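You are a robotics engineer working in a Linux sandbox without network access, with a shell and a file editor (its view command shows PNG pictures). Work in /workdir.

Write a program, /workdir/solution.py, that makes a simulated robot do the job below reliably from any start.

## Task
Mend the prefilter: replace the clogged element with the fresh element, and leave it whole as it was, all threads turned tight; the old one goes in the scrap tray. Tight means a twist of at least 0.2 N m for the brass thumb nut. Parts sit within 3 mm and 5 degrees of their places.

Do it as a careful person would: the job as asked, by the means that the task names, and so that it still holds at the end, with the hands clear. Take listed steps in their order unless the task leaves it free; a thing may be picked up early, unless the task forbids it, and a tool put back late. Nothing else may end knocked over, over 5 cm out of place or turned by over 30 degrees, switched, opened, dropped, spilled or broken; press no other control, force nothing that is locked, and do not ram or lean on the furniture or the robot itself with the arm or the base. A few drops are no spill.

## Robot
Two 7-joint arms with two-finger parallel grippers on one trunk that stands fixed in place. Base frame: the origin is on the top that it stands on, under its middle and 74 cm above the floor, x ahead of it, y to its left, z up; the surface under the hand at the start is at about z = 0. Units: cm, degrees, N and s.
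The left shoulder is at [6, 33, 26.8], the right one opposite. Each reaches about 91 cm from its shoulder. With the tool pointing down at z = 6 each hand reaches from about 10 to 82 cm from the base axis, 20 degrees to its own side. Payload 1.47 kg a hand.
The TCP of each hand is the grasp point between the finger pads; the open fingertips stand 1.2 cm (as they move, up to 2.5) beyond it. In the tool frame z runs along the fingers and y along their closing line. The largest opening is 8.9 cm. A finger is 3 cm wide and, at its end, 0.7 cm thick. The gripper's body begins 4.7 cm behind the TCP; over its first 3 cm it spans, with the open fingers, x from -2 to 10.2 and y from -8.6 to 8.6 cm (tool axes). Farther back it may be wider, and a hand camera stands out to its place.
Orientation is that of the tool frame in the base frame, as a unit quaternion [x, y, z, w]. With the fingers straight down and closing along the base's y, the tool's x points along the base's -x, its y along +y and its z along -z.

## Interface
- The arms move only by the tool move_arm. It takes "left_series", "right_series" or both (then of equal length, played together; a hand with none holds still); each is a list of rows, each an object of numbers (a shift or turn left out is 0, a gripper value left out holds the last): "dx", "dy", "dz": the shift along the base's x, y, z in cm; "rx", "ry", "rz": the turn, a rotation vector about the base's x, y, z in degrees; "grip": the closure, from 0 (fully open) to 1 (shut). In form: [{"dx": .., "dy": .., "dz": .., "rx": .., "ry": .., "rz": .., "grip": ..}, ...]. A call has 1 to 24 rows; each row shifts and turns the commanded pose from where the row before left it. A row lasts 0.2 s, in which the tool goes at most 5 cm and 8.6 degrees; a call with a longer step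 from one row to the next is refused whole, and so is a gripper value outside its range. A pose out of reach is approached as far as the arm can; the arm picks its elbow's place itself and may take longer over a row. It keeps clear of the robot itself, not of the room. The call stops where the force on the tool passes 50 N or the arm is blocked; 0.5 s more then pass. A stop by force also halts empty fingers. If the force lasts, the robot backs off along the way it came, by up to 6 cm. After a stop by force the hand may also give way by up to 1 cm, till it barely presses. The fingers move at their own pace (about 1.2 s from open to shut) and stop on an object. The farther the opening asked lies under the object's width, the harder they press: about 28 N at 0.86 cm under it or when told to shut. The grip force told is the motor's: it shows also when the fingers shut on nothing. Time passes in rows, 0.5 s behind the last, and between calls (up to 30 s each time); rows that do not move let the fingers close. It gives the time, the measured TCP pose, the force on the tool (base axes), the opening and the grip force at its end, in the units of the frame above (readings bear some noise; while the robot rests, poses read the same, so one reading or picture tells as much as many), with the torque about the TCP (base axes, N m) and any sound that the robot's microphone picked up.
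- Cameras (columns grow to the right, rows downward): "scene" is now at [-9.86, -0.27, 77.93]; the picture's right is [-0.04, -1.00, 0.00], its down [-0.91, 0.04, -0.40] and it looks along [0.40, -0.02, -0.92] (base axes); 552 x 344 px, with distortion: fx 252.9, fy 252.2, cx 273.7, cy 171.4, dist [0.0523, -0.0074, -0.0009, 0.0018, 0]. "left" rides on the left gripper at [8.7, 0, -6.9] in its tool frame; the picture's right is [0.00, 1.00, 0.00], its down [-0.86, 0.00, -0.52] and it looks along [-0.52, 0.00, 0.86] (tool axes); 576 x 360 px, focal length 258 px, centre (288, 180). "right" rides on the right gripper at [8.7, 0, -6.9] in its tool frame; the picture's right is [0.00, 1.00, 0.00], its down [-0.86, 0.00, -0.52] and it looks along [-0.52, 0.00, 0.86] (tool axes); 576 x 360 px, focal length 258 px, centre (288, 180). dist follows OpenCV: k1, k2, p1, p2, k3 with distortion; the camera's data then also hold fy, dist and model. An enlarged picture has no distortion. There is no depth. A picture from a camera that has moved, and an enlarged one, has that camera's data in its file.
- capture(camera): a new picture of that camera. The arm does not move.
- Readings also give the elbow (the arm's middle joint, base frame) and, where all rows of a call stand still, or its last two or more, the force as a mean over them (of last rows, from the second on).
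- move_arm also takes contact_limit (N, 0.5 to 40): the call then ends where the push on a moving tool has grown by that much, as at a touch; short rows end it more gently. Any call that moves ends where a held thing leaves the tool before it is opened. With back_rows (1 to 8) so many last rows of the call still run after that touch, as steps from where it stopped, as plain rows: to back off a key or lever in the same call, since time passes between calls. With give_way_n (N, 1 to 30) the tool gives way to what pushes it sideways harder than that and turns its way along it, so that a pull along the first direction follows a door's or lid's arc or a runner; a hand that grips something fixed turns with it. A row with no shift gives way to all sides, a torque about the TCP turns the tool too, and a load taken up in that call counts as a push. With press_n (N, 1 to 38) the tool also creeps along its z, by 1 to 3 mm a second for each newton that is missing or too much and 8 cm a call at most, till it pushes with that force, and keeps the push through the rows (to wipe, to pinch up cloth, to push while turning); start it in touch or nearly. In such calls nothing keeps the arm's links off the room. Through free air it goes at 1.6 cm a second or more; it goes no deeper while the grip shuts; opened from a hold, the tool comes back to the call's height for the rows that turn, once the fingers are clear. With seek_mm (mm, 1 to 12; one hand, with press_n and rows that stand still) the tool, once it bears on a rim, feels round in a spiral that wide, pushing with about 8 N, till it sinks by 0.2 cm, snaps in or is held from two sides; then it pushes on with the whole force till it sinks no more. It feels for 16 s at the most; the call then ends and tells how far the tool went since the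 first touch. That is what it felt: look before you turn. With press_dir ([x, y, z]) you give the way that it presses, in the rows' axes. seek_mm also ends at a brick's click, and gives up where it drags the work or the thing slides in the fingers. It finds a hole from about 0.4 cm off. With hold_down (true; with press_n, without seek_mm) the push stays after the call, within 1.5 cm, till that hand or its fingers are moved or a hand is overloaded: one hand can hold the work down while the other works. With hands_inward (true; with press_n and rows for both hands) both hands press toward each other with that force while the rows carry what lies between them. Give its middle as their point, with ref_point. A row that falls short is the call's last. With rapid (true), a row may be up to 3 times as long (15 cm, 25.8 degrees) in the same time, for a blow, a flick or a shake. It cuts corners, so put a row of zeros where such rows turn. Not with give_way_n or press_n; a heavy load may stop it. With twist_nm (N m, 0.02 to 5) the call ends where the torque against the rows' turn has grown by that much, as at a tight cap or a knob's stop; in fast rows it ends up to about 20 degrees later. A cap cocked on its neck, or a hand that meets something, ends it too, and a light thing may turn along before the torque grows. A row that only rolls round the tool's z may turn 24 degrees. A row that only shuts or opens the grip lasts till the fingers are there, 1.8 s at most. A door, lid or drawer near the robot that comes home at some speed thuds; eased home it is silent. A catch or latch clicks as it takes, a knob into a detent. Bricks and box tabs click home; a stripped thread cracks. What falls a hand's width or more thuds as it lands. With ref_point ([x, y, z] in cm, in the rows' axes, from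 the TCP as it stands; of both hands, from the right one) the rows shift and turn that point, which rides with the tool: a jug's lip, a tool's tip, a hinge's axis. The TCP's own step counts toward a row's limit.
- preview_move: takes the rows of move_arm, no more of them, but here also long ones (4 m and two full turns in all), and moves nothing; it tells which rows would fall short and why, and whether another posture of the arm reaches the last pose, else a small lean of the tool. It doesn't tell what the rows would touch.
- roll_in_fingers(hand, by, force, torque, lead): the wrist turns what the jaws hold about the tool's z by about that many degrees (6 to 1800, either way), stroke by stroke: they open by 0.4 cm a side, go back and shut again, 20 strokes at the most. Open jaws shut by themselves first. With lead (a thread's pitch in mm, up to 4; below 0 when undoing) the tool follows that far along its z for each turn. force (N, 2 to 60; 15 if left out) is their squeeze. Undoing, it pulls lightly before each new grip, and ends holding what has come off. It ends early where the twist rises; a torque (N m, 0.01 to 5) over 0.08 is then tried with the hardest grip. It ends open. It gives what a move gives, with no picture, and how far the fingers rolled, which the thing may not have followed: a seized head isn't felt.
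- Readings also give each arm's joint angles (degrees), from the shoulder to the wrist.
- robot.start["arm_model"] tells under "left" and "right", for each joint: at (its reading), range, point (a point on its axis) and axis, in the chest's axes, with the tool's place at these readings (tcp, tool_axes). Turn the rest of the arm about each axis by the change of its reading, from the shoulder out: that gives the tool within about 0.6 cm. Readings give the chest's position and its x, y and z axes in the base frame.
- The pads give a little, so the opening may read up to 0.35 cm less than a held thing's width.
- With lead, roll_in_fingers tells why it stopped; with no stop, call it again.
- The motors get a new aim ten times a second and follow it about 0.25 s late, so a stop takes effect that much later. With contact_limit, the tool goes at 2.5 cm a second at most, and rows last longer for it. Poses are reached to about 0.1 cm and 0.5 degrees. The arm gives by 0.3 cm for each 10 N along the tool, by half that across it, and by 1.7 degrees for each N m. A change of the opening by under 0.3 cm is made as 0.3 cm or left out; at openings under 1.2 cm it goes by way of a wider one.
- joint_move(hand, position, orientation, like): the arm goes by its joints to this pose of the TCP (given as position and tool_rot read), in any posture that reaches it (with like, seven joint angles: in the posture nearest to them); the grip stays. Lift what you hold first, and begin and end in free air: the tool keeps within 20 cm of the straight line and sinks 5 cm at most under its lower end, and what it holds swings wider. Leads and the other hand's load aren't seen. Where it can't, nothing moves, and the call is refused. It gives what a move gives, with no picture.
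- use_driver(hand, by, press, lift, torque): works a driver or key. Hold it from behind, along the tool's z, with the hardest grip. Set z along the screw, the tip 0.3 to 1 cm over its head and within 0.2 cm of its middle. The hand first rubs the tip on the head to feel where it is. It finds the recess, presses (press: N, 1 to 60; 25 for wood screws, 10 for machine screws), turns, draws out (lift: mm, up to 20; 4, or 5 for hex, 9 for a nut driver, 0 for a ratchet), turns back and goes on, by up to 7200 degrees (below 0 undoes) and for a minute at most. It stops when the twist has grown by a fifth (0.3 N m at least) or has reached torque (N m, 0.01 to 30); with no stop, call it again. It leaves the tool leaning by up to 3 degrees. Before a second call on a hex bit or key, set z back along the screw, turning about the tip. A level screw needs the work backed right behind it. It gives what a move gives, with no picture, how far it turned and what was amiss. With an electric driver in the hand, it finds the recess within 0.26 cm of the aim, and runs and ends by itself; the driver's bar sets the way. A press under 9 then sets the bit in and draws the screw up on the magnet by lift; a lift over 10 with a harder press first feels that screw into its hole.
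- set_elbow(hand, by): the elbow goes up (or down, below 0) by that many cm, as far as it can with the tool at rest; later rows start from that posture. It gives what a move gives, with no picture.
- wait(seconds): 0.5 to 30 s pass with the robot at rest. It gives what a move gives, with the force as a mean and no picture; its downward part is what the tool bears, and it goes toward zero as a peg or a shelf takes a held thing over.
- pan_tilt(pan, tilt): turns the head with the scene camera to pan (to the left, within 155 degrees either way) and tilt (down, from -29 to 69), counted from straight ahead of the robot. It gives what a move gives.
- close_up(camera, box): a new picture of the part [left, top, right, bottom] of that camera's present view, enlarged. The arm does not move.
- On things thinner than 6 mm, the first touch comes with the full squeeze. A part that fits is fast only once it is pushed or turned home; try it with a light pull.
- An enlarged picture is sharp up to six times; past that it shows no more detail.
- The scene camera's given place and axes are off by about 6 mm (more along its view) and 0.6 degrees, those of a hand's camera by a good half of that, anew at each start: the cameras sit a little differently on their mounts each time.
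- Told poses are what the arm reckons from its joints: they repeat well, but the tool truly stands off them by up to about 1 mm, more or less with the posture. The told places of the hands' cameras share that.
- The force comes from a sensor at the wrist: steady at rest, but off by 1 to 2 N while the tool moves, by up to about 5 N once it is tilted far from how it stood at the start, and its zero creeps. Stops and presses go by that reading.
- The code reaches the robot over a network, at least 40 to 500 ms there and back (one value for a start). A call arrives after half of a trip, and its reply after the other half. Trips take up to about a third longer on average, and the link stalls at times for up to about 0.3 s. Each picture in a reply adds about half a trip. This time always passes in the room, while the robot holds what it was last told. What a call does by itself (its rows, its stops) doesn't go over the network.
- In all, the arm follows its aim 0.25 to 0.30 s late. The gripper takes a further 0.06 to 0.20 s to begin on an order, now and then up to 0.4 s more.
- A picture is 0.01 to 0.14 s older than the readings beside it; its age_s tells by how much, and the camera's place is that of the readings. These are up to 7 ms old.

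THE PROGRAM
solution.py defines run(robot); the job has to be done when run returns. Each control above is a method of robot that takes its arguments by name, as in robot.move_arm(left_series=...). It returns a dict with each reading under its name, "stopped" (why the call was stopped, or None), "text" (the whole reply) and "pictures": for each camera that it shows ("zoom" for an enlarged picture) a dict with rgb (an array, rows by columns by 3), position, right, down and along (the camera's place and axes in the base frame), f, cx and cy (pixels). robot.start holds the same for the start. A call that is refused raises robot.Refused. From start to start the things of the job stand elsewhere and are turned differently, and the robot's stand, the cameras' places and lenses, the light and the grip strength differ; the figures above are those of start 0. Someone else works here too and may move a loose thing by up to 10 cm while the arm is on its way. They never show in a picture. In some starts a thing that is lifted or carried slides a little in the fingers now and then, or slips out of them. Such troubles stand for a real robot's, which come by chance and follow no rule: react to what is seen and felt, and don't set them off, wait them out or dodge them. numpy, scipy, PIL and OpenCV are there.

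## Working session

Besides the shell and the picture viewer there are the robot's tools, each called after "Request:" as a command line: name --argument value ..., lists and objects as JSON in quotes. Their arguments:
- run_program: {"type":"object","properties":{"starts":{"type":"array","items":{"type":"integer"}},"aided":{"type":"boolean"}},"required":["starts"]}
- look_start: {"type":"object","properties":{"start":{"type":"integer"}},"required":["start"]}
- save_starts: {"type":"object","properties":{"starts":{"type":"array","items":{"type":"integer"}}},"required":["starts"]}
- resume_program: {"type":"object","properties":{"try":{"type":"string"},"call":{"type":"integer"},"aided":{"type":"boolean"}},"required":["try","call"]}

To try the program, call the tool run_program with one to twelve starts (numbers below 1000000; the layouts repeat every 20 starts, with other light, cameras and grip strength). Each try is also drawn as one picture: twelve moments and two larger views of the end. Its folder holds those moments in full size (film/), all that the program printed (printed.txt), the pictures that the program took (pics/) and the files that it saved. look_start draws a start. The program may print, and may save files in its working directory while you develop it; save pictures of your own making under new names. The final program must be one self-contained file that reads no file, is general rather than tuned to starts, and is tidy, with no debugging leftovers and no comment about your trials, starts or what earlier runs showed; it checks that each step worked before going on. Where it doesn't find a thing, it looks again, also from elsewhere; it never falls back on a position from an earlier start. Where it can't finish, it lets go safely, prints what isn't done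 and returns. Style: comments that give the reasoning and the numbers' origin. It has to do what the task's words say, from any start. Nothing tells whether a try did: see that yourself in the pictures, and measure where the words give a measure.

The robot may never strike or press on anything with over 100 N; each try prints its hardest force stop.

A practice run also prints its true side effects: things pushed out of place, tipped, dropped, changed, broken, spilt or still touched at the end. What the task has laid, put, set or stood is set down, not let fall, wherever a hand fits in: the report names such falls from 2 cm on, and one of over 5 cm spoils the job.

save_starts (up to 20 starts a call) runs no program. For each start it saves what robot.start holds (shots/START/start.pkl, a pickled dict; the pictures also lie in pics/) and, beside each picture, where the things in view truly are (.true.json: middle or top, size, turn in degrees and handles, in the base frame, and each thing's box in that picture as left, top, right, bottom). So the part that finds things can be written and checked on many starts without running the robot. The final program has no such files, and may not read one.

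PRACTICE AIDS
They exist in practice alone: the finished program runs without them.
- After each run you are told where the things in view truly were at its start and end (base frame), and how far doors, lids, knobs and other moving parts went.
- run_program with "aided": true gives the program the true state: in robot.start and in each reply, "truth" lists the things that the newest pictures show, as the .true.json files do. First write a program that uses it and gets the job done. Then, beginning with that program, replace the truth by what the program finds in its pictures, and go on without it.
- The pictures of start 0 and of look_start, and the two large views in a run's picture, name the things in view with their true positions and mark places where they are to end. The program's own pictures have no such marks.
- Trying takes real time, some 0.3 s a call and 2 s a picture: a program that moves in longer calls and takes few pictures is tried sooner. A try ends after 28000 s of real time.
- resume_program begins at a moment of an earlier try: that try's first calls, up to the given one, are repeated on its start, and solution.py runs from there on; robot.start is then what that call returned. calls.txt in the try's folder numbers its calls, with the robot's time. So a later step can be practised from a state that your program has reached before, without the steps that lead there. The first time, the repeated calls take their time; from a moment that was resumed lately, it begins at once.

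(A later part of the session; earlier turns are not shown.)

```bash
cd /workdir && cat dev/a_head.py dev/b_arm.py
```

```text
"""Replace the prefilter's clogged element with the fresh one.

Both thumb nuts come off, then the cover, then the clogged element, which goes into the scrap tray; the
fresh element, the cover and the nuts go on in the opposite order. Every place is measured with the cameras.
A part that was moved or has slipped away is searched for, stood up again if it fell over, and the step is
repeated. The right hand does the work; the left one only fetches what has rolled out of the right one's reach.

Units are cm, degrees, N and N m, in the base frame. The hand's attitude is given as `phi`, the bearing of
its camera side (the fingers close across it), and `lean`, its turn about the closing line (camera side up).
"""
import contextlib
import copy
import functools
import itertools
import math
from typing import NamedTuple

import cv2
import numpy as np
from scipy.optimize import least_squares
from scipy.spatial import ConvexHull
from scipy.spatial.transform import Rotation

# ---------------------------------------------------------------- the robot's and the parts' dimensions

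OPEN = 8.88                 # the opening that the open fingers read
FINGER_TIP = 2.45           # how far nearly shut fingertips stand beyond the TCP
FINGER_HALF_WIDTH = 1.5
CAMERA = (8.7, 0.0, -6.9)   # in the tool frame
SHOULDER = {"left": np.array([6.0, 33.0]), "right": np.array([6.0, -33.0])}
SHOULDER_HEIGHT = 26.8
UPPER_ARM, FOREARM = 29.77, 35.2
ELBOW_BULGE = 10.0          # how far the elbow's housing stands out from its joint
WRIST_BACK = 24.7           # the wrist's bend lies this far behind the TCP
WRIST_OFFSET = 7.6          # and this far beside the tool's axis
WRIST_RANGE = 105.0         # rolled farther from outward than this, the arm starts to swing its elbow
FAR_LEAN = 20.0             # leaning farther, the wrist nears its dead centre, where rows swing the elbow about
STROKE = 161.0              # one swing of the wrist on a nut: seven rows of 23 degrees (24 are allowed)

STUD_SPAN = 9.6
STUD_TOP = 12.8
PITCH = 0.1
HOLE_RADIUS = 0.34          # between that of the nut's bore and that of the cover's holes
SOCKET_FLOOR = 4.0          # the element and the cover's bowl both stand on it
BAR_TOP = 11.4              # the top of the fitted cover, where the nuts sit
NUT_TOP = 13.2
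CRUISE = 17.3               # at this height of the TCP the fingertips pass 1.6 cm over the nuts
HIGH = 30.0                 # and at this one they pass over the leaflet
TRAY_HALF = np.array([6.5, 5.0])
TRAY_RIM = 2.2
TRAY_FLOOR = 0.4
LEAFLET_HALF = np.array([21.0, 9.65])   # the foot of the leaflet's stand
LEAFLET_TOP = 26.5
LEAFLET_LEAN = 15.3                     # the board rises from the foot's front edge, and ends this far back


class Trouble(Exception):
    """A step did not go as planned, and can be tried again."""


class OutOfReach(Trouble):
    """The arm cannot get to a place; nothing has moved."""


class Lost(Trouble):
    """A thing was searched for everywhere, in vain."""


def wrap(angle):
    return (angle + 180.0) % 360.0 - 180.0


def unit(angle):
    return np.array([math.cos(math.radians(angle)), math.sin(math.radians(angle))])


def axes(angle):
    """The level directions along and across a bearing, as rows."""
    return np.array([unit(angle), unit(angle + 90)])


def bearing(vector):
    return math.degrees(math.atan2(vector[1], vector[0]))


def apart(a, b):
    return math.hypot(a[0] - b[0], a[1] - b[1])


def at(xy, z):
    return np.array([xy[0], xy[1], z], float)


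def cheapest(options):
    """The items of (cost, item) pairs, by rising cost."""
    return [item for _, item in sorted(options, key=lambda option: option[0])]


def frame(pose):
    """The axes of a thing whose pose is (x, y, z of its middle, bearing of its tilt, tilt, roll)."""
    return Rotation.from_euler("zyz", pose[:2:-1], degrees=True).as_matrix()


class Part(NamedTuple):
    """A round piece of a thing between two heights on its axis; `half_length` draws it out along y."""
    radius: float
    low: float
    high: float
    colour: str
    soft: bool = False
    half_length: float = 0.0

    def rim(self, z, step):
        """Rows of point and tangent round the piece at the height z."""
        turn = np.linspace(0, 2 * np.pi, 2 * max(4, round(np.pi * self.radius / step)), endpoint=False) + 0.01
        x, y = np.cos(turn), np.sin(turn)
        rows = [np.c_[self.radius * x, self.radius * y + self.half_length * np.sign(y), z + 0 * x, -y, x, 0 * x]]
        rows += [[(side * self.radius, along, z, 0, 1, 0)] for side in (-1, 1)
                 for along in np.arange(step / 2 - self.half_length, self.half_length, step)]
        return np.vstack(rows)

    def holds(self, points):
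        across = np.hypot(points[..., 0], np.maximum(abs(points[..., 1]) - self.half_length, 0))
        return (across < self.radius - 0.03) & (points[..., 2] > self.low - 1e-3) & (points[..., 2] < self.high + 1e-3)


class Kind:
    """A kind of loose thing: its shape, how it can come to rest, and where it is gripped."""

    def __init__(self, parts, holes, rests, leans, perches, above, waist, step, chance=0.5):
        self.parts = parts
        self.rests = rests          # the tilts at which it rests on a flat top
        self.leans = leans          # and those at which it can lean on a rim
        self.perches = perches      # where it can land on the filter: level, distance from the middle, tilts
        self.above = above          # the TCP's height over its top in the grip from above
        self.waist = waist          # where on its axis it is gripped when it has fallen over
        self.step = step            # the spacing of the points on its edges
        self.chance = chance        # the best score that other things reach when they are taken for it
        self.head, self.body = parts[-1], max(parts, key=lambda p: p.high - p.low)
        self.height, self.round = self.head.high, not self.head.half_length
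        self.size = max(math.hypot(p.radius + p.half_length, self.height / 2) for p in parts)
        rims = {(p.radius, z): p.rim(z, step) for p in parts for z in (p.low, p.high)}
        bores = [Part(HOLE_RADIUS, z, z, "").rim(z, step) + [0, y, 0, 0, 0, 0] for y, z in holes]
        self.rims = np.vstack([*rims.values(), *bores])
        self.hulls = {p: np.vstack([p.rim(p.low, step), p.rim(p.high, step)])[:, :3] for p in parts}
        self.hull = np.vstack(list(self.hulls.values()))

    def level(self, tilt):
        """The height of its middle over its lowest point."""
        return -self.placed(self.hull, [0, 0, 0, 0, tilt, 0])[:, 2].min()

    def nearest_rest(self, tilt):
        return min(self.rests, key=lambda rest: abs(rest - tilt))

    def placed(self, points, pose):
        return (np.asarray(points) - [0, 0, self.height / 2]) @ frame(pose).T + pose[:3]

    def contours(self, pose, eye):
        """Points on the edges that can be seen from `eye`, and the points 1 mm farther along them."""
        eye = (eye - pose[:3]) @ frame(pose) + [0, 0, self.height / 2]
        rows, away = [self.rims], math.hypot(eye[0], eye[1])
        for part, side in itertools.product(self.parts, (-1, 1)):
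            if away > part.radius and not part.half_length:
                flank = part.radius * unit(bearing(eye) + side * math.degrees(math.acos(part.radius / away)))
                rows += [[(*flank, z, 0, 0, 1)] for z in np.arange(part.low + 0.15, part.high, self.step)]
        rows = np.vstack(rows)
        rays = eye - rows[:, :3]
        rays /= np.linalg.norm(rays, axis=1, keepdims=True)
        probes = rows[:, None, :3] + rays[:, None] * np.geomspace(0.12, 7.0, 12)[:, None]
        rows = rows[~np.any([p.holds(probes).any(1) for p in self.parts if p.colour != "clear"], 0)]
        return self.placed(rows[:, :3], pose), self.placed(rows[:, :3] + 0.1 * rows[:, 3:], pose)


def element(colour):
    """A pleated cylinder with a blue foot ring. The pads take its upper 2.7 cm, well over the socket."""
    parts = [Part(1.6, 0.0, 0.6, "blue"), Part(1.6, 0.6, 4.6, colour, True), Part(1.58, 4.6, 5.0, colour, True)]
    return Kind(parts, [], [0, 90, 180], [40, 140], [(SOCKET_FLOOR, 3.0, [0, 90, 180])],
                above=-0.3, waist=2.8, step=0.45)


FRESH, CLOGGED = element("pale"), element("yellow")
# A knurled disc on a neck; it also rests at 50 degrees, on the edges of both. Gripped 0.95 cm over its
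# top, the fingertips cover the disc and stay 0.3 cm over what the neck stands on.
NUT = Kind([Part(0.7, 0.0, 0.7, "yellow"), Part(1.29, 0.7, 1.8, "yellow")], [(0, 0.0), (0, 1.8)],
           [0, 50, 90, 180], [140], [(BAR_TOP - 1.0, 6.0, [0, 50, 90, 180])], above=0.95, waist=1.25, step=0.3)
# A clear bowl under a flange and a bar with two holes; it also rests at 130 degrees, on the edges of these two.
# Gripped by the bar, the fingertips end at the flange; gripped low on the bowl, the fingers stay clear of the bar.
COVER = Kind([Part(2.4, 0.0, 6.0, "clear"), Part(2.4, 6.0, 6.3, "pale"), Part(1.4, 6.3, 7.4, "pale", False, 5.0)],
             [(y, z) for y in (-STUD_SPAN / 2, STUD_SPAN / 2) for z in (6.3, 7.4)],
             [0, 90, 130, 180], [50], [(SOCKET_FLOOR, 1.5, [0, 20]), (SOCKET_FLOOR + 2.5, 1.5, [0])],
             above=1.3, waist=2.6, step=0.7, chance=0.37)



# ---------------------------------------------------------------- the arm

def attitude(phi, lean=0.0):
    return Rotation.from_euler("yz", [180.0 + lean, phi - 180.0], degrees=True)


def closure(opening):
    return float(np.clip(1.0 - opening / OPEN, 0.0, 1.0))


def as_row(shift, turn=Rotation.identity()):
    values = [*shift, *turn.as_rotvec(degrees=True)]
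    return dict(zip(("dx", "dy", "dz", "rx", "ry", "rz"), map(float, values)))


class Aim(NamedTuple):
    """A pose of the hand."""
    pos: np.ndarray
    phi: float
    lean: float = 0.0

    rot = property(lambda self: attitude(self.phi, self.lean))

    def at_height(self, z):
        return self._replace(pos=at(self.pos, z))

    def backed(self, distance):
        return self._replace(pos=self.carry([0, 0, -distance]))

    def toward(self, other, share):
        return Aim(*(a + share * (b - a) for a, b in zip(self, other)))

    def carry(self, points):
        """Points of the tool frame, in the base frame."""
        return self.pos + self.rot.apply(points)

    def local(self, points):
        return self.rot.inv().apply(points - self.pos)


class Hand:
    """One arm. Rows are steps from the commanded pose, so that pose is tracked in `aim` and `aim_rot`."""

    def __init__(self, robot, side, wall_gaps):
        self.robot, self.side, self.wall_gaps, self.now = robot, side, wall_gaps, robot.start
        self.aim, self.aim_rot = self.pos, self.rot
        self.held = None    # the width of what it carries

    def read(self, key):
        return np.array(self.now[f"{self.side}_{key}"], float)

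    pos = property(lambda self: self.read("position"))
    rot = property(lambda self: Rotation.from_quat(self.read("tool_rot")))
    force = property(lambda self: self.read("wrist_force"))
    width = property(lambda self: float(self.read("gripper_width")))
    joints = property(lambda self: self.read("joint angles"))
    elbow_gap = property(lambda self: self.wall_gaps(self.read("elbow")))

    def outward(self, xy):
        return bearing(np.asarray(xy)[:2] - SHOULDER[self.side])

    def roll_to(self, angle, xy):
        """This bearing as a `phi` that the wrist reaches without winding up: within half a turn of outward."""
        return self.outward(xy) + wrap(angle - self.outward(xy))

    def fold(self, aim):
        """The span from shoulder to wrist in a pose, and the elbow's gap to the walls: it leans back as they close."""
        wrist, shoulder = aim.carry([0, 0, -WRIST_BACK]), SHOULDER[self.side]
        out, up = apart(wrist, shoulder) - WRIST_OFFSET, max(wrist[2] - SHOULDER_HEIGHT, 0.0)
        span = math.hypot(out, up)
        corner = math.acos(np.clip((UPPER_ARM ** 2 + span ** 2 - FOREARM ** 2) / (2 * UPPER_ARM * span), -1, 1))
        elbow = shoulder + UPPER_ARM * math.sin(math.atan2(out, up) - corner) * unit(self.outward(wrist))
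        return span, self.wall_gaps(elbow)

    def cramped(self, aim):
        """Whether the elbow would come near a wall.

        As the arm folds up fully, to a span of 14 cm, the elbow swings out sideways; a lean lowers the wrist
        and calls for more margin against that.
        """
        span, gap = self.fold(aim)
        return span < 15.5 + 0.13 * max(aim.lean, 0) or gap < ELBOW_BULGE + 1.0

    def awkward(self, xy, slack):
        """By how much a place is too near or far for an upright grip, behind the mast, or by the other arm."""
        shoulder = SHOULDER[self.side]
        radius, to_mast = apart(xy, shoulder), np.linalg.norm(np.linspace(shoulder, xy[:2], 30), axis=1).min()
        return max(0.0, max(24.0 - radius, radius - 68.0, 10.0 - to_mast, 20.0 - apart(xy, shoulder * [1, -1])) - slack)

    @property
    def pose(self):
        camera_side, closing = self.aim_rot.as_matrix().T[:2]
        lean = math.degrees(math.asin(np.clip(camera_side[2], -1, 1)))
        return Aim(self.aim.copy(), self.roll_to(bearing(closing) + 90.0, self.aim), lean)

    def call(self, name, **args):
        """Use a control that moves this arm; fingers that have closed up or gone slack have lost their load."""
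        try:
            self.now = getattr(self.robot, name)(**args)
        finally:
            self.resync()
        if self.held and (self.width < self.held - 0.3 or self.read("finger_force") < 2.0):
            self.held = None
            raise Trouble("it slipped out of the fingers")

    def resync(self):
        """Keep the tracked pose within what the arm's accuracy and its give under force explain."""
        give = 0.08 + 0.035 * np.linalg.norm(self.force) * (not self.now.get("stopped"))
        self.aim = np.clip(self.aim, self.pos - give, self.pos + give)
        off = (self.aim_rot * self.rot.inv()).as_rotvec(degrees=True)
        off = np.where(abs(off) > 1.0, 0.0, np.clip(off, -0.4, 0.4))
        self.aim_rot = Rotation.from_rotvec(off, degrees=True) * self.rot

    def play(self, rows, **options):
        """Run any number of rows; gives the reason if they were stopped."""
        for first in range(0, len(rows), 24):
            part = rows[first:first + 24]
            for row in part:
                self.aim = self.aim + [row.get(k, 0.0) for k in ("dx", "dy", "dz")]
                turn = [row.get(k, 0.0) for k in ("rx", "ry", "rz")]
                self.aim_rot = Rotation.from_rotvec(turn, degrees=True) * self.aim_rot
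            self.call("move_arm", **{f"{self.side}_series": part}, **options)
            if self.now["stopped"]:
                break
        return self.now["stopped"]

    def rows(self, way, step, turn):
        """Rows through the poses of a way, each of at most `step` cm and `turn` degrees."""
        rows, start, last = [], self.pose, self.aim_rot
        for goal in way:
            shift, swing = goal.pos - start.pos, math.hypot(goal.phi - start.phi, goal.lean - start.lean)
            count = max(1, math.ceil(np.linalg.norm(shift) / step), math.ceil(swing / turn))
            for k in range(1, count + 1):
                rot = start.toward(goal, k / count).rot
                rows.append(as_row(shift / count, rot * last.inv()))
                last = rot
            start = goal
        return rows

    def reaches(self, way):
        rows = self.rows(way, 10.0, 25.0)
        return len(rows) <= 24 and "every row is in reach" in self.robot.preview_move(
            **{f"{self.side}_series": rows})["text"]

    def head_for(self, goal, opening=None):
        """Go straight toward a pose through free air, as far as the arm can; gives the reason if it was stopped.

        A row can swing the elbow by 1 cm, so the calls get shorter as it nears a wall, and it is raised there.
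        """
        rows = self.rows([goal], 3.0, 7.5)
        if opening is not None:
            rows[0]["grip"] = closure(opening)
        elif np.linalg.norm(goal.pos - self.aim) < 0.1 and (goal.rot * self.aim_rot.inv()).magnitude() < 0.01:
            return None
        while rows:
            before = self.elbow_gap
            count = int(np.clip(before - ELBOW_BULGE - 2, 2, 24))
            stopped, rows = self.play(rows[:count]), rows[count:]
            if self.elbow_gap < min(ELBOW_BULGE + 7, before - 0.5):
                self.raise_elbow()
            if stopped or self.elbow_gap < min(ELBOW_BULGE, before - 0.1):
                return stopped or "the elbow is too near the wall"
        return None

    def move(self, goal, opening=None):
        stopped = self.head_for(goal, opening)
        if stopped or np.linalg.norm(self.pos - goal.pos) > 0.6:
            raise Trouble(stopped or "a pose is out of reach")

    def raise_elbow(self):
        """Undo the elbow's swing. One of a few cm, as from a roll of the wrist, only yields to a joint move."""
        self.call("set_elbow", hand=self.side, by=10)
        if self.elbow_gap < min(ELBOW_BULGE + 5, self.fold(self.pose)[1] - 1.5) and self.aim[2] > 12.0:
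            joints = self.posture(self.pose)
            if joints and abs(self.joints - joints).max() < 35:     # so near a posture, the tool stays in place
                with contextlib.suppress(self.robot.Refused):
                    self.repose(self.pose)

    def feel(self, pos, limit, step=0.4):
        """Go straight toward pos, `step` in 0.2 s, till the push has grown by `limit`; tells if it has."""
        shift = pos - self.aim
        count = max(1, math.ceil(np.linalg.norm(shift) / step))
        return bool(self.play([as_row(shift / count)] * count, contact_limit=limit))

    def settle(self, goal):
        """Trim the pose by its readings: a plain move is only good to 0.1 cm and 0.5 degrees."""
        for _ in range(4):
            shift, turn = goal.pos - self.pos, goal.rot * self.rot.inv()
            if apart(goal.pos, self.pos) < 0.035 and math.degrees(turn.magnitude()) < 0.3:
                return
            self.play([as_row(shift, turn)])

    def grip(self, opening):
        self.held = None
        self.play([{"grip": closure(opening)}])

    def upright(self, aim):
        """The pose at which a far lean begins and ends: high up, and well within reach."""
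        shoulder = SHOULDER[self.side]
        radius = np.clip(apart(aim.pos, shoulder), 34.0, 60.0)
        return Aim(at(shoulder + radius * unit(self.outward(aim.pos)), HIGH), aim.phi)

    def posture(self, aim, *onward):
        """The joint angles for a pose with the elbow up, if the arm can go on smoothly through the other poses.

        They are solved on the arm's model, and kept 10 degrees short of the joints' stops.
        """
        model = {key: np.array(value) for key, value in self.robot.start["arm_model"][self.side].items()}
        limits, outward = (model["range"] + [10, -10]).T, self.outward(aim.pos)
        mirror = -1 if self.side == "left" else 1

        def misfit(joints, goal):
            pos, rot = model["tcp"], Rotation.from_matrix(model["tool_axes"].T)
            turns = Rotation.from_rotvec(model["axis"] * (joints - model["at"])[:, None], degrees=True)
            for point, turn in zip(model["point"][::-1], turns[::-1]):
                pos, rot = point + turn.apply(pos - point), turn * rot
            return np.r_[pos + [0, 0, SHOULDER_HEIGHT] - goal.pos, 20 * (rot * goal.rot.inv()).as_rotvec(), joints[2]]

        path = [np.clip([mirror * outward, 10, 0, 110, 0, 60, mirror * wrap(outward - aim.phi)], *limits)]
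        for goal in (aim, *onward):
            fit = least_squares(misfit, path[-1], bounds=limits, args=(goal,), max_nfev=40)
            if fit.cost > 0.01 or (goal is not aim and abs(fit.x - path[-1]).max() > 30):
                return None
            path.append(fit.x)
        return path[1].tolist()

    def repose(self, aim):
        """Go by the joints to a high pose, with the elbow up."""
        joints = self.posture(aim)
        if not joints:
            raise OutOfReach("the arm has no good posture there")
        self.aim, self.aim_rot = aim.pos, aim.rot
        self.call("joint_move", hand=self.side, position=aim.pos.tolist(),
                  orientation=aim.rot.as_quat().tolist(), like=joints)
        LOG("repose", aim, np.array(joints).round(), self.joints.round(), self.read("elbow").round())
```

```bash
cd /workdir && cat dev/c_see.py
```

```text
# ---------------------------------------------------------------- seeing

class View:
    """One picture with the camera that took it. What it shows on the `screens` (flat quadrangles) is ignored."""

    def __init__(self, picture, screens):
        self.rgb, self.screens = np.asarray(picture["rgb"], np.float32), screens
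        self.origin = np.array(picture["position"], float)
        self.axes = np.array([picture[k] for k in ("right", "down", "along")], float)
        self.focus = np.array([picture["f"], picture.get("fy") or picture["f"]])
        self.centre = np.array([picture["cx"], picture["cy"]])
        self.dist = picture.get("dist")
        # The green table is the reference for all colours, which takes the camera's cast out.
        green, blue = tints(self.rgb[::4, ::4])
        table = green > 0.1
        self.table_tints = (np.median(green[table]), np.median(blue[table])) if table.mean() > 0.1 else (0.22, -0.11)

    def placed(self, origin, axes):
        view = copy.copy(self)
        view.origin, view.axes = origin, axes
        return view

    def pixels(self, points):
        local = (np.asarray(points, float) - self.origin) @ self.axes.T
        depth = np.maximum(local[..., 2], 1e-3)
        x, y = local[..., 0] / depth, local[..., 1] / depth
        if self.dist is not None:
            k1, k2, p1, p2, k3 = self.dist
            r2 = np.minimum(x * x + y * y, 3.0)
            gain = 1 + r2 * (k1 + r2 * (k2 + r2 * k3))
            x, y = (x * gain + 2 * p1 * x * y + p2 * (r2 + 2 * x * x),
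                    y * gain + 2 * p2 * x * y + p1 * (r2 + 2 * y * y))
        return np.stack([x, y], -1) * self.focus + self.centre

    def shows(self, points):
        uv = self.pixels(points)
        seen = ((uv >= 0) & (uv <= np.array(self.rgb.shape[1::-1]) - 1)).all(-1)
        for corners in self.screens:    # for a point high over the table they are mere background
            rays = corners - self.origin
            sides = np.sign((points - self.origin) @ np.cross(rays, np.roll(rays, 1, 0)).T)
            seen &= (abs(sides.sum(-1)) < 4) | (points[..., 2] > 3.0)
        return seen

    def colours(self, points):
        uv = self.pixels(points).astype(np.float32)
        return cv2.remap(self.rgb, uv[..., 0], uv[..., 1], cv2.INTER_LINEAR, borderMode=cv2.BORDER_REPLICATE)

    def plan(self, xy, z, half, cell):
        """A square grid of points at the height z, and the colours seen there."""
        steps = np.arange(-half, half + cell / 2, cell)
        x, y = np.meshgrid(xy[0] + steps, xy[1] + steps, indexing="ij")
        points = np.stack([x, y, np.full_like(x, z)], -1)
        return points, self.colours(points)

    def cast(self, points, z):
        """Where the lines of sight through these points meet the level z."""
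        ray = np.asarray(points, float) - self.origin
        return (self.origin + ray * (z - self.origin[2]) / ray[..., 2:])[..., :2]


def circle(xy, z, radii, count):
    """Points on concentric level circles, as an array of angles by radii by 3."""
    turn = np.linspace(0, 2 * np.pi, count, endpoint=False)[:, None]
    radii = np.atleast_1d(radii)[None]
    x, y = xy[0] + radii * np.cos(turn), xy[1] + radii * np.sin(turn)
    return np.stack([x, y, np.full_like(x, z)], -1)


def tints(colours):
    """Green over red and blue over green, as logarithms: they hardly change with the light."""
    log = np.log(np.asarray(colours) + 8.0)
    return log[..., 1] - log[..., 0], log[..., 2] - log[..., 1]


def colour_maps(colours, table_tints):
    """How surely each cell has each of the parts' colours, from 0 to 1.

    Against the table's tints, white and bare metal lie near (-0.25, 0), brass and the clogged element near
    (-0.45, -0.7), the blue ring near (0.1, 0.5), the red tray near (-1.1, 0) and the table seen through the
    clear bowl near (-0.15, 0); the limits lie between them.
    """
    def beyond(value, blur):
        return np.clip(0.5 + value / blur, 0, 1).astype(np.float32)

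    green, blue = (tint - table for tint, table in zip(tints(colours), table_tints))
    glare = beyond(colours[..., :2].min(-1) - 235, 20)  # a highlight washes out any colour
    white = beyond(colours.min(-1) - 235, 20)           # but on brass it seldom turns quite white
    plain = beyond(green + 0.6, 0.2) * beyond(blue + 0.3, 0.15)
    return {"yellow": np.maximum(beyond(-0.25 - blue, 0.15) * beyond(green + 0.9, 0.2), glare - 0.7 * white),
            "pale": np.maximum(beyond(-0.12 - green, 0.1) * plain, glare),
            "clear": np.maximum(beyond(-0.07 - green, 0.08) * plain, glare),
            "blue": beyond(blue - 0.2, 0.15)}


class Plan:
    """A picture redrawn as seen from above at one height, to match edges and colours on."""

    def __init__(self, view, xy, z, half, cell):
        self.view, self.z, self.cell, self.facings = view, z, cell, {}
        self.points, colours = view.plan(xy, z, half, cell)
        seen = view.shows(self.points)
        gx, gy = np.gradient(cv2.GaussianBlur(np.log(colours + 20.0), (0, 0), 0.9), axis=(0, 1))
        self.moments = np.dstack([(a * b).sum(-1) * seen for a, b in ((gx, gx), (gy, gy), (gx, gy))])
        self.maps = {name: share * seen for name, share in colour_maps(colours, view.table_tints).items()}

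    def cells(self, xy):
        """Plan points as (column, row), the order in which OpenCV takes them."""
        return ((xy - self.points[0, 0, :2]) / self.cell)[..., ::-1].astype(np.float32)

    @staticmethod
    def clarity(moments, normal):
        """How clear an edge with this normal is: one half at a change of 4 % a cell, none if 34 degrees askew."""
        xx, yy, cross = np.moveaxis(moments, -1, 0)
        c, s = np.float32(np.cos(np.radians(normal))), np.float32(np.sin(np.radians(normal)))
        across = xx * c * c + yy * s * s + 2 * cross * c * s
        edge = np.maximum(np.sqrt(np.maximum(across, 0)) - 1.5 * np.sqrt(np.maximum(xx + yy - across, 0)), 0)
        return edge / (edge + 0.04)

    def votes(self, points, normals, weights, reach):
        """The weighted clarity of an outline for each shift of up to `reach` cells."""
        size = 2 * reach + 1
        votes = np.zeros((size, size), np.float32)
        for cell, normal, weight in zip(self.cells(points).tolist(), normals, weights):
            normal = 5 * round(normal / 5) % 180
            if normal not in self.facings:
                self.facings[normal] = self.clarity(self.moments, normal)
            votes += np.float32(weight) * cv2.getRectSubPix(self.facings[normal], (size, size), cell)
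        return votes

    def outline(self, kind, pose):
        """A thing's edges as points, normals and weights. Ten dummy points favour poses that explain more."""
        here, ahead = (self.view.cast(p, self.z) for p in kind.contours(pose, self.view.origin))
        lengths = 10 * np.linalg.norm(ahead - here, axis=1)
        return here, np.degrees(np.arctan2(*(ahead - here).T[::-1])) + 90, lengths / (lengths.sum() + 10)

    def stencils(self, kind, pose):
        """Weights for each colour's map: for it inside the thing's silhouette, against it in a band around."""
        labels = np.zeros(self.points.shape[:2], np.uint8)
        hulls = [(kind.placed(hull, pose), k + 1) for k, hull in enumerate(kind.hulls.values())]
        for hull, label in sorted(hulls, key=lambda h: -np.linalg.norm(h[0].mean(0) - self.view.origin)):
            corners = np.int32(8 * self.cells(self.view.cast(hull, self.z)))
            cv2.fillConvexPoly(labels, cv2.convexHull(corners), label, shift=3)
        band = (cv2.dilate(labels, cv2.getStructuringElement(cv2.MORPH_ELLIPSE, (7, 7))) > 0) & (labels == 0)
        stencils = {}
        for k, part in enumerate(kind.parts):   # the thin ring counts threefold: only it tells an element's ends apart
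            weight = 3.0 if part.colour == "blue" else 1.0
            stencils[part.colour] = stencils.get(part.colour, 0) + (labels == k + 1) * weight
        area = max(sum(s.sum() for s in stencils.values()), 1)
        return {colour: np.float32(s / area - 0.5 * band / max(band.sum(), 1)) for colour, s in stencils.items()}

    def score(self, kind, pose):
        """How much better than by chance a thing in this pose explains the picture: half by edges, half by colours."""
        points, normals, weights = self.outline(kind, pose)
        moments = cv2.remap(self.moments, self.cells(points)[None], None, cv2.INTER_LINEAR)[0]
        fill = sum((self.maps[colour] * s).sum() for colour, s in self.stencils(kind, pose).items())
        return float(self.clarity(moments, normals) @ weights + fill) / 2 - kind.chance

    def sweep(self, kind, pose, half):
        """The best score of this pose when shifted by up to `half`, and the pose so shifted."""
        n = round(half / self.cell)
        votes = self.votes(*self.outline(kind, pose), n)
        for colour, stencil in self.stencils(kind, pose).items():
            votes += cv2.matchTemplate(self.maps[colour], stencil[n:-n, n:-n], cv2.TM_CCORR)
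        best = np.unravel_index(votes.argmax(), votes.shape)
        return float(votes[best]) / 2 - kind.chance, pose + np.r_[(np.array(best) - n) * self.cell, 0, 0, 0, 0]


def guess_poses(view, kind, xy, half, floor, tilts):
    """Scored poses of a thing that rests on this level within `half` of xy, the best first."""
    # The outline changes with the direction of view, so it is drawn anew for tiles some 25 degrees wide.
    count = math.ceil(half / (0.22 * (view.origin[2] - floor)))
    tile, found = half / count, []
    for shift, tilt in itertools.product(itertools.product(range(1 - count, count, 2), repeat=2), tilts):
        middle, z = np.asarray(xy)[:2] + tile * np.array(shift), floor + kind.level(tilt)
        plan = Plan(view, middle, z, tile + 1.4 * kind.size, kind.step / 3)
        if plan.maps[kind.head.colour].sum() * plan.cell ** 2 < 2.0:  # less than half a nut's face
            continue
        turns = 360 if tilt % 180 else 1 if kind.round else 180
        tried = [plan.sweep(kind, np.array([*middle, z, angle, tilt, 0.0]), tile)
                 for angle in np.arange(0, turns, min(15, 35 / kind.size))]  # the far end moves 0.6 cm a step
        kept = []
        for score, pose in sorted(tried, key=lambda t: -t[0]):
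            if all(apart(pose, other) > 1.5 or abs(wrap(pose[3] - other[3])) > 40 for _, other in kept):
                kept.append((score, pose))
        found += kept[:3]
    return sorted(found, key=lambda f: -f[0])


def refine_pose(views, kind, pose, doubt):
    """Fit a guess from the first view to all views, which tell its height. Gives its score less `doubt`, and it."""
    plans = [Plan(view, pose, pose[2], 3.0 + 1.4 * kind.size, kind.step / 3) for view in views]

    def score(p):  # a thing is more likely to rest as it does on a flat top
        askew = abs(p[4] - kind.nearest_rest(p[4]))
        return np.mean([plan.score(kind, p) for plan in plans]) - doubt(kind, p) - 0.001 * askew

    sight = np.r_[(views[0].origin - pose[:3]) / (views[0].origin[2] - pose[2]), 0, 0, 0]
    pose = max((pose + rise * sight for rise in np.arange(-0.25, 2.6, 0.25)), key=score)
    best, turn = score(pose), math.degrees(1 / kind.size)
    moves = [sight, *np.diag([1, 1, 1, turn, turn, turn])[:6 if pose[4] % 180 and not kind.round else 5]]
    for step in (0.3, 0.15, 0.07):
        for _ in range(6):
            before = best
            for move, sign in itertools.product(moves, (step, -step)):
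                trial = score(pose + sign * move)
                if trial > best + 1e-4:
                    best, pose = trial, pose + sign * move
            if best == before:
                break
    return best, pose


class Disc(NamedTuple):
    xy: np.ndarray
    score: float
    yellow: bool


def fit_disc(view, xy, z, radius):
    """Refine a disc on its rim; gives its middle, its radius and the share of the rim that agrees."""
    xy, size = np.array(xy, float), radius
    for window in (0.18, 0.08):
        points = circle(xy, z, size * (1 + np.linspace(-window, window, 41)), 90)
        colours = cv2.GaussianBlur(view.colours(points), (0, 0), sigmaX=0.2 / window, sigmaY=0.6)
        slope = np.linalg.norm(np.gradient(colours, axis=1), axis=-1)
        # The innermost strong edge on each spoke is the face's rim; those farther out belong to the flank.
        crest = (slope[:, 1:-1] >= slope[:, :-2]) & (slope[:, 1:-1] > slope[:, 2:])
        crest &= slope[:, 1:-1] > 0.45 * slope.max(1, keepdims=True)
        index = crest.argmax(1) + 1
        good = crest.any(1) & (slope[np.arange(90), index] > 6 * window)
        if good.sum() < 20:
            return xy, size, 0.0
        rim = points[np.arange(90), index, :2][good]
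        fit = least_squares(lambda p: np.linalg.norm(rim - p[:2], axis=1) - p[2], [*xy, size],
                            loss="cauchy", f_scale=0.015 * radius)
        xy, size = fit.x[:2], fit.x[2]
    return xy, size, float((abs(fit.fun) < 0.035 * radius).sum() / 90)


def find_discs(view, xy, half, z, radius, share=0.62, tolerance=0.12):
    """Level discs of this radius and height within `half` of xy, of whose rim `share` is seen; clearest first."""
    xy, cell = np.asarray(xy)[:2], radius / 10
    reach, normals = round(half / cell), range(0, 360, 10)
    plan = Plan(view, xy, z, (reach + 13) * cell, cell)
    votes = plan.votes(np.array([xy + radius * unit(a) for a in normals]), normals, [1 / 36] * 36, reach)
    peaks = np.argwhere((votes > share) & (votes >= cv2.dilate(votes, np.ones((7, 7)))))
    discs = []
    for peak in sorted(peaks, key=lambda p: -votes[tuple(p)])[:8]:
        middle, size, seen = fit_disc(view, xy + (peak - reach) * cell, z, radius)
        face = np.median(view.colours(circle(middle, z, [0.5 * size, 0.7 * size], 24)).reshape(-1, 3), 0)
        new = all(apart(middle, disc.xy) > radius for disc in discs)
        if new and seen >= 0.8 * share and abs(size / radius - 1) < tolerance:
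            discs.append(Disc(middle, float(votes[tuple(peak)]) * seen, bool(tints(face)[1] < -0.35)))
    return sorted(discs, key=lambda d: -d.score)


def find_nut_pairs(view, xy, half):
    """Pairs of brass discs at the height and the spacing of the fitted nuts."""
    nuts = [disc.xy for disc in find_discs(view, xy, half, NUT_TOP, NUT.head.radius) if disc.yellow]
    return [sorted(pair, key=sum) for pair in itertools.combinations(nuts, 2) if abs(apart(*pair) - STUD_SPAN) < 0.6]


def find_tray(view, xy, half):
    """Middle and bearing of the red patch, if it has the whole tray's size."""
    points, colours = view.plan(xy, TRAY_RIM - 0.2, half, 0.2)
    green, blue = tints(cv2.GaussianBlur(colours, (0, 0), 1.0))
    red = ((green < -0.5) & (blue > -0.4) & view.shows(points)).astype(np.uint8)
    count, labels = cv2.connectedComponents(red)
    for label in range(1, count):
        middle, size, angle = cv2.minAreaRect(points[labels == label][:, :2].astype(np.float32))
        if np.allclose(sorted(size, reverse=True), 2 * TRAY_HALF, atol=1.5):
            return np.array(middle), angle + 90 * (size[1] > size[0])
    return None


def on_leaflet(stands, across, up):
    """Points of the leaflet's board for stands at (x, y, bearing); -1 and 1 are the board's edges."""
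    turn = np.exp(1j * np.radians(stands[..., 2:]))
    plan = turn * (across * LEAFLET_HALF[0] + 1j * ((up + 1) / 2 * LEAFLET_LEAN - LEAFLET_HALF[1]))
    return np.stack(np.broadcast_arrays(stands[..., :1] + plan.real, stands[..., 1:2] + plan.imag,
                                        (up + 1) / 2 * LEAFLET_TOP), -1)


def find_leaflet(view, xy, edge_gaps):
    """The stand on the table whose board is brightest against its surroundings, by a coarse and a fine search."""
    along, edge, best = np.tile(np.linspace(-0.9, 0.9, 7), 2), np.repeat([-1, 1], 7), np.array([*xy, 0.0])
    for half, step, margin in ((60.0, 2.0, 0.1), (3.0, 0.3, 0.04)):     # 3 degrees move its ends by 1 cm
        steps = np.arange(-half, half, step)
        stands = best + np.array(list(itertools.product(steps, steps, 3 * steps)))
        stands, scores = stands[edge_gaps(on_leaflet(stands, np.array([-1, 1]), -1)).min(1) > -6.0], []
        for batch in np.array_split(stands, len(stands) // 5000 + 1):
            inside, outside = (on_leaflet(batch, np.r_[along, size * edge], np.r_[size * edge, along])
                               for size in (1 - margin, 1 + margin))
            contrast = np.log((view.colours(inside)[..., 0] + 20) / (view.colours(outside)[..., 0] + 20))
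            scores += list((np.clip(contrast, -0.4, 0.4) * view.shows(outside)).mean(1))
        best = stands[np.argmax(scores)]
    return best


class Camera:
    """One of the robot's cameras, for whole and for enlarged pictures."""

    def __init__(self, robot, name, screens):
        self.robot, self.name, self.screens = robot, name, screens

    def whole(self):
        return View(self.robot.capture(camera=self.name)["pictures"][self.name], self.screens)

    def part(self, wide, point, reach):
        """A picture of `reach` cm round a point, enlarged by no more than the six times that stay sharp."""
        height, width = wide.rgb.shape[:2]
        half = max(wide.focus[1] * reach / max((point - wide.origin) @ wide.axes[2], 1.0), height / 11.5)
        if half >= height / 2:
            return self.whole()
        half = np.array([half * width / height, half])
        middle = np.clip(wide.pixels(point), half, [width, height] - half)
        box = [int(round(v)) for v in (*(middle - half), *(middle + half))]
        return View(self.robot.close_up(camera=self.name, box=box)["pictures"]["zoom"], self.screens)


class HeadCamera(Camera):
    """The scene camera. `shift` is how far it is off its given place."""

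    def __init__(self, robot, screens):
        super().__init__(robot, "scene", screens)
        self.shift, self.wide = np.zeros(3), None

    def look(self, point=None, reach=None):
        if point is None:
            view = self.wide = self.whole()
        else:
            view = self.part(self.wide, point, reach)
        return view.placed(view.origin + self.shift, view.axes)


class HandCamera(Camera):
    """A hand's camera. `mount` is its shift and turn from the seat that it is told to have."""

    def __init__(self, robot, hand, screens):
        super().__init__(robot, hand.side, screens)
        self.hand, self.lens, back = hand, View(robot.start["pictures"][hand.side], screens), hand.rot.inv()
        self.seat, self.mount = (back.apply(self.lens.origin - hand.pos), back.apply(self.lens.axes)), np.zeros(6)

    def pose(self, pos, rot, mount):
        return (pos + rot.apply(self.seat[0] + mount[:3]),
                (rot * Rotation.from_rotvec(mount[3:], degrees=True)).apply(self.seat[1]))

    def look(self, point, reach):
        pose = self.pose(self.hand.pos, self.hand.rot, self.mount)
        return self.part(self.lens.placed(*pose), point, reach).placed(*pose)

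    def calibrate(self, sightings, studs):
        """Fit the mount and both studs to sightings of the nuts; gives the studs and the median miss.

        A mounting error turns with the wrist and the studs do not, so sightings at different rolls part them.
        """
        def misses(p):
            for index, pos, rot, ray in sightings:
                origin, axes = self.pose(pos, rot, p[4:])
                line = ray @ axes
                yield (origin + line * (NUT_TOP - origin[2]) / line[2])[:2] - p[2 * index:2 * index + 2]

        def misfit(p):  # the mount is off by some 0.4 cm and degrees; arcsinh softens a bad sighting
            return np.concatenate([p[4:] / 0.4, *(3 * np.arcsinh(miss / 0.06) for miss in misses(p))])

        fit = least_squares(misfit, np.r_[studs[0], studs[1], self.mount]).x
        self.mount = fit[4:]
        return [fit[:2], fit[2:4]], float(np.median([np.linalg.norm(miss) for miss in misses(fit)]))
```

```bash
cd /workdir && cat dev/d_table.py; cat t26.py off.py
```

```text
# ---------------------------------------------------------------- what stands where

class Block(NamedTuple):
    """An upright prism with a rounded rectangle for its plan."""
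    xy: np.ndarray
    top: float
    radius: float = 0.0
    half: tuple = (0.0, 0.0)
    angle: float = 0.0

    def gap(self, points):
        """The gap to each point, below 0 inside. Height counts double, since it is known better."""
        over = abs((points[..., :2] - self.xy) @ axes(self.angle).T) - self.half
        beside = np.linalg.norm(np.maximum(over, 0), axis=-1) + np.minimum(over.max(-1), 0) - self.radius
        return np.maximum(beside, 2 * (points[..., 2] - self.top))


@functools.cache
def hand_shape(opening, lean=0.0):
    """Points on the hand's outside in the tool frame: fingers, knuckles, body, wrist and camera."""
    half = opening / 2
    cuts = np.array([(-20.0, 4.5, 4.5), (-7.7, 3.8, 4.5), (-4.7, 2.0, max(half + 4.2, 6.5)), (-3.2, 1.8, half + 4.0),
                     (-1.5, 1.5, half + 2.6), (0.5, 1.3, half + 1.0), (FINGER_TIP, 1.3, half + 0.8)])  # z, x, y
    square = [(x, y) for x in (-1, 0, 1) for y in np.linspace(-1, 1, 9) if x or abs(y) == 1]
    points = [(x * np.interp(z, cuts[:, 0], cuts[:, 1]), y * np.interp(z, cuts[:, 0], cuts[:, 2]), z)
              for z in (*cuts[:, 0], 1.5, -0.5, -2.4, -4.0, -5.7, -6.7, -10.0, -13.0, -16.0) for x, y in square]
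    camera = [(x, y, -4.7) for x in np.linspace(3.0, 10.2, 6) for y in np.linspace(-2.5, 2.5, 5)]
    wrist = 6.0 if lean < 30 else WRIST_OFFSET + 4.5    # in a far lean its bend may hang low on any side
    points += [(*wrist * unit(turn), -WRIST_BACK) for turn in range(0, 360, 15)]
    return np.array([*points, *camera, (11.0, -2.5, -8.5), (11.0, 2.5, -8.5)])


class Thing:
    """A loose part. Its `place` is "home" on the filter, "aside" on the table, "tray", or "astray"."""

    def __init__(self, name, kind, place):
        self.name, self.kind, self.place, self.pose = name, kind, place, None
        self.misses = []    # the grips that have failed on it since it was last held

    xy = property(lambda self: self.pose[:2])
    upright = property(lambda self: abs(self.pose[4]) < 33)

    def stand(self, xy, floor, angle=0.0, tilt=0):
        self.pose = np.array([*xy[:2], floor + self.kind.level(tilt), angle, tilt, 0.0])

    def point(self, height):
        """The point of its axis at this height over its foot."""
        return self.kind.placed([0, 0, height], self.pose)

    def hull(self):
        return self.kind.placed(self.kind.hull, self.pose)

    def blocks(self):
        for part, hull in self.kind.hulls.items():
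            points, plan = self.kind.placed(hull, self.pose), axes(self.pose[3])
            low, high = (f(points[:, :2] @ plan.T, axis=0) for f in (np.min, np.max))
            radius = part.radius * (self.pose[4] % 180 == 0)
            half = np.maximum((high - low) / 2 - radius, 0)
            yield Block((low + high) / 2 @ plan, points[:, 2].max(), radius, half, self.pose[3])


class Table:
    """What stands on the table, to keep the hand and its load clear of it."""

    MIDDLE = np.array([28.0, 6.0])      # of the space between the arms that both reach well

    def __init__(self):
        self.blocks = {"mast": [Block(np.zeros(2), 80.0, 1.5, (2.5, 2.0)), Block(np.zeros(2), 3.0, 5.5)],
                       "shoulders": [Block(xy, 40.0, 8.5) for xy in SHOULDER.values()]}
        self.edges, self.screens = np.array([[1.0, 0.0, -1000.0]]), []     # none are known yet

    def note(self, thing):
        self.blocks[thing.name] = list(thing.blocks())

    def note_filter(self, studs):
        """The plate with the socket and the studs; the pipe fittings may be on either of its long sides."""
        centre, axis = np.mean(studs, 0), bearing(studs[1] - studs[0])
        self.blocks["filter"] = [Block(centre, 1.0, 0.0, (7.7, 4.2), axis), Block(centre, 4.5, 3.2),
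                                 Block(centre, 3.3, 1.0, (1.2, 4.6), axis)]
        self.blocks["studs"] = [Block(stud, STUD_TOP, 0.5) for stud in studs]

    def note_tray(self, middle, angle):
        walls = [Block(middle + side * TRAY_HALF * across @ axes(angle), TRAY_RIM, 0.2, TRAY_HALF * across[::-1], angle)
                 for side in (-1, 1) for across in np.eye(2)]
        self.blocks.update({"tray": [Block(middle, TRAY_FLOOR, 0.0, TRAY_HALF, angle)], "tray walls": walls})

    def chart(self, view):
        """Note the table's edges and the leaflet's stand, as a flight of steps, from the head's view."""
        self.screens.clear()
        points, colours = view.plan(self.MIDDLE, 0.0, 64.0, 0.5)
        top = (tints(cv2.GaussianBlur(colours, (0, 0), 0.8))[0] > view.table_tints[0] - 0.15) & view.shows(points)
        labels = cv2.connectedComponents(cv2.morphologyEx(np.uint8(top), cv2.MORPH_OPEN, np.ones((5, 5))))[1]
        hull = ConvexHull(points[labels == np.bincount(labels[labels > 0]).argmax()][:, :2])
        # The short sides of the outline only round off corners, where an arm or the leaflet hides the table.
        self.edges = hull.equations[np.linalg.norm(np.diff(hull.points[hull.simplices], axis=1)[:, 0], axis=1) > 8.0]
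        stand = find_leaflet(view, self.MIDDLE, self.edge_gaps)
        xy, angle, corners = stand[:2], stand[2], np.array([(-1, -1), (1, -1), (1, 1), (-1, 1)])
        self.blocks["leaflet"] = [Block(xy + inset * unit(angle + 90), LEAFLET_TOP * (k + 1) / 8, 0.5,
                                        LEAFLET_HALF - [0, inset], angle)
                                  for k, inset in enumerate(np.arange(8) * LEAFLET_LEAN / 16)]
        # Its print shows the very parts that are looked for, so the board and its foot are screened off.
        self.screens += [on_leaflet(stand, *(1.03 * corners.T)),
                         np.c_[xy + corners * (LEAFLET_HALF + 0.5) @ axes(angle), np.zeros(4)]]
        LOG("leaflet", stand)

    def edge_gaps(self, points, facing=-1.0):
        """The gap to the table's edges, or to those that face ahead by that much. They are seen to about 1.5 cm."""
        edges = self.edges[self.edges[:, 0] >= facing]
        return -(points[..., :2] @ edges[:, :2].T + edges[:, 2]).max(-1) - 1.5

    def wall_gaps(self, points):
        """Walls stand behind the table's far edges."""
        return self.edge_gaps(points, 0.3)

    def gaps(self, points, but=()):
        """The gap from each point to anything but the things named."""
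        gaps = [block.gap(points) for name, blocks in self.blocks.items() if name not in but for block in blocks]
        return np.min(gaps if "walls" in but else [*gaps, self.wall_gaps(points)], 0)

    def room(self, points, but=()):
        return float(self.gaps(points, but).min())

    def doubt(self, kind, pose):
        """What a match loses where a thing cannot rest: 0.1 a cm that it floats, sinks in or is off the table."""
        hull = kind.placed(kind.hull, pose)
        floor, room = hull[:, 2].min(), self.room(hull, ("walls",))
        # The table's level is exact, whereas the blocks are up to 1 cm too big.
        floats, sinks = min(floor - 0.2, room - 0.6), max(-floor - 0.2, -room - 1.0)
        return 0.1 * max(0.0, floats, sinks, -self.edge_gaps(hull).min() - 3.0)

    def free_spots(self, thing, avoid, awkward):
        """Places to put a thing aside, each with a cost: best are near ones with room round them, in easy reach."""
        grid = self.MIDDLE + np.array(list(itertools.product(np.arange(-30, 30, 1.5), repeat=2)))
        radius = max(part.radius + 0.7 * part.half_length for part in thing.kind.parts)
        gap, edge = self.gaps(np.c_[grid, np.zeros(len(grid))]) - radius, self.edge_gaps(grid)
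        way, right = (np.linalg.norm(grid - xy, axis=1) for xy in (thing.xy, SHOULDER["right"]))
        unease = np.maximum(right - 62, 0) + np.maximum(15 - edge, 0) + sum(
            np.maximum(least - np.linalg.norm(grid - xy, axis=1), 0)
            for xy, least in [(SHOULDER["left"], 24), ((0, 0), 21), (SHOULDER["right"], 32), *avoid])
        costs, spots = 0.1 * way - 0.4 * np.minimum(gap, 5.5) + 0.3 * unease, []
        for k in np.argsort(costs):
            if (len(spots) < 60 and gap[k] > 1.5 and edge[k] > 6 and not awkward(grid[k], -2.0)
                    and all(apart(grid[k], xy) > 2.5 for _, xy in spots)):
                spots.append((costs[k], grid[k]))
        return spots

from off import *
g,F,views=load('043_start212')
T=g['Thing']; nut=T('first nut',g['NUT'],'astray'); fr=T('fresh element',g['FRESH'],'aside'); fr.stand(np.array([12.45,1.7]),0)
F.things=[nut]; print('without exclusion',F.fit(nut,views(97),np.array([11.8,.9,4.3]),2.3))
F.things=[nut,fr]; F.table.note(fr); print('with',F.fit(nut,views(97),np.array([11.8,.9,4.3]),2.3))
F.things=[fr]; F.table.blocks.pop(fr.name); print('empty socket',F.fit(fr,views(264),np.array([26.6,10.2,6.5]),2.6),F.fit(fr,views(314),np.array([26.6,10.2,6.5]),2.6))
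cv=T('cover',g['COVER'],'astray'); F.things=[cv]; print('no cover',F.fit(cv,views(473),np.array([26.6,10.2,6.5]),3.5),F.fit(cv,views(264),np.array([26.6,10.2,6.5]),3.5))
g,F,views=load('043_start210'); fr=g['Thing']('fresh element',g['FRESH'],'home'); F.things=[fr]; print('210',F.fit(fr,views(218),np.array([33.6,17.3,6.5]),2.6))
cv=g['Thing']('cover',g['COVER'],'astray'); F.things=[cv]; print('no cover',F.fit(cv,views(218),np.array([33.6,17.3,7.7]),3.5))
"""offline Finder from a run's data"""
import numpy as np, re
from show import data
np.set_printoptions(suppress=True,precision=2,linewidth=200)
def load(run):
    src=''.join(open('/workdir/dev/'+f).read() for f in ['a_head.py','b_arm.py','c_see.py','d_table.py','e_job.py'])
    g={'LOG':lambda *a:None,'TRUTH':lambda *a:None}; exec(src,g)
    D=data(run); log=open(f'/workdir/runs/{run}/log.txt').read()
    nums=lambda s:np.array([float(x) for x in re.findall(r'-?\d+\.\d+',s)])
    st=nums([l for l in log.split('\n') if ' studs ' in l][0].split('studs')[1])[:4].reshape(2,2)
    sv=nums([l for l in log.split('\n') if ' survey ' in l][0].split('survey')[1])
    F=g['Finder'].__new__(g['Finder']); F.table=T=g['Table'](); F.attempt=1; F.studs=list(st); F.things=[]
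    v=g['View'](D[0][1],T.screens); T.chart(v.placed(v.origin+sv[-3:],v.axes)); T.note_filter(F.studs)
    def views(call): return [g['View'](d[1],T.screens) for d in D if d[0]<=call][-2:]
    return g,F,views
```

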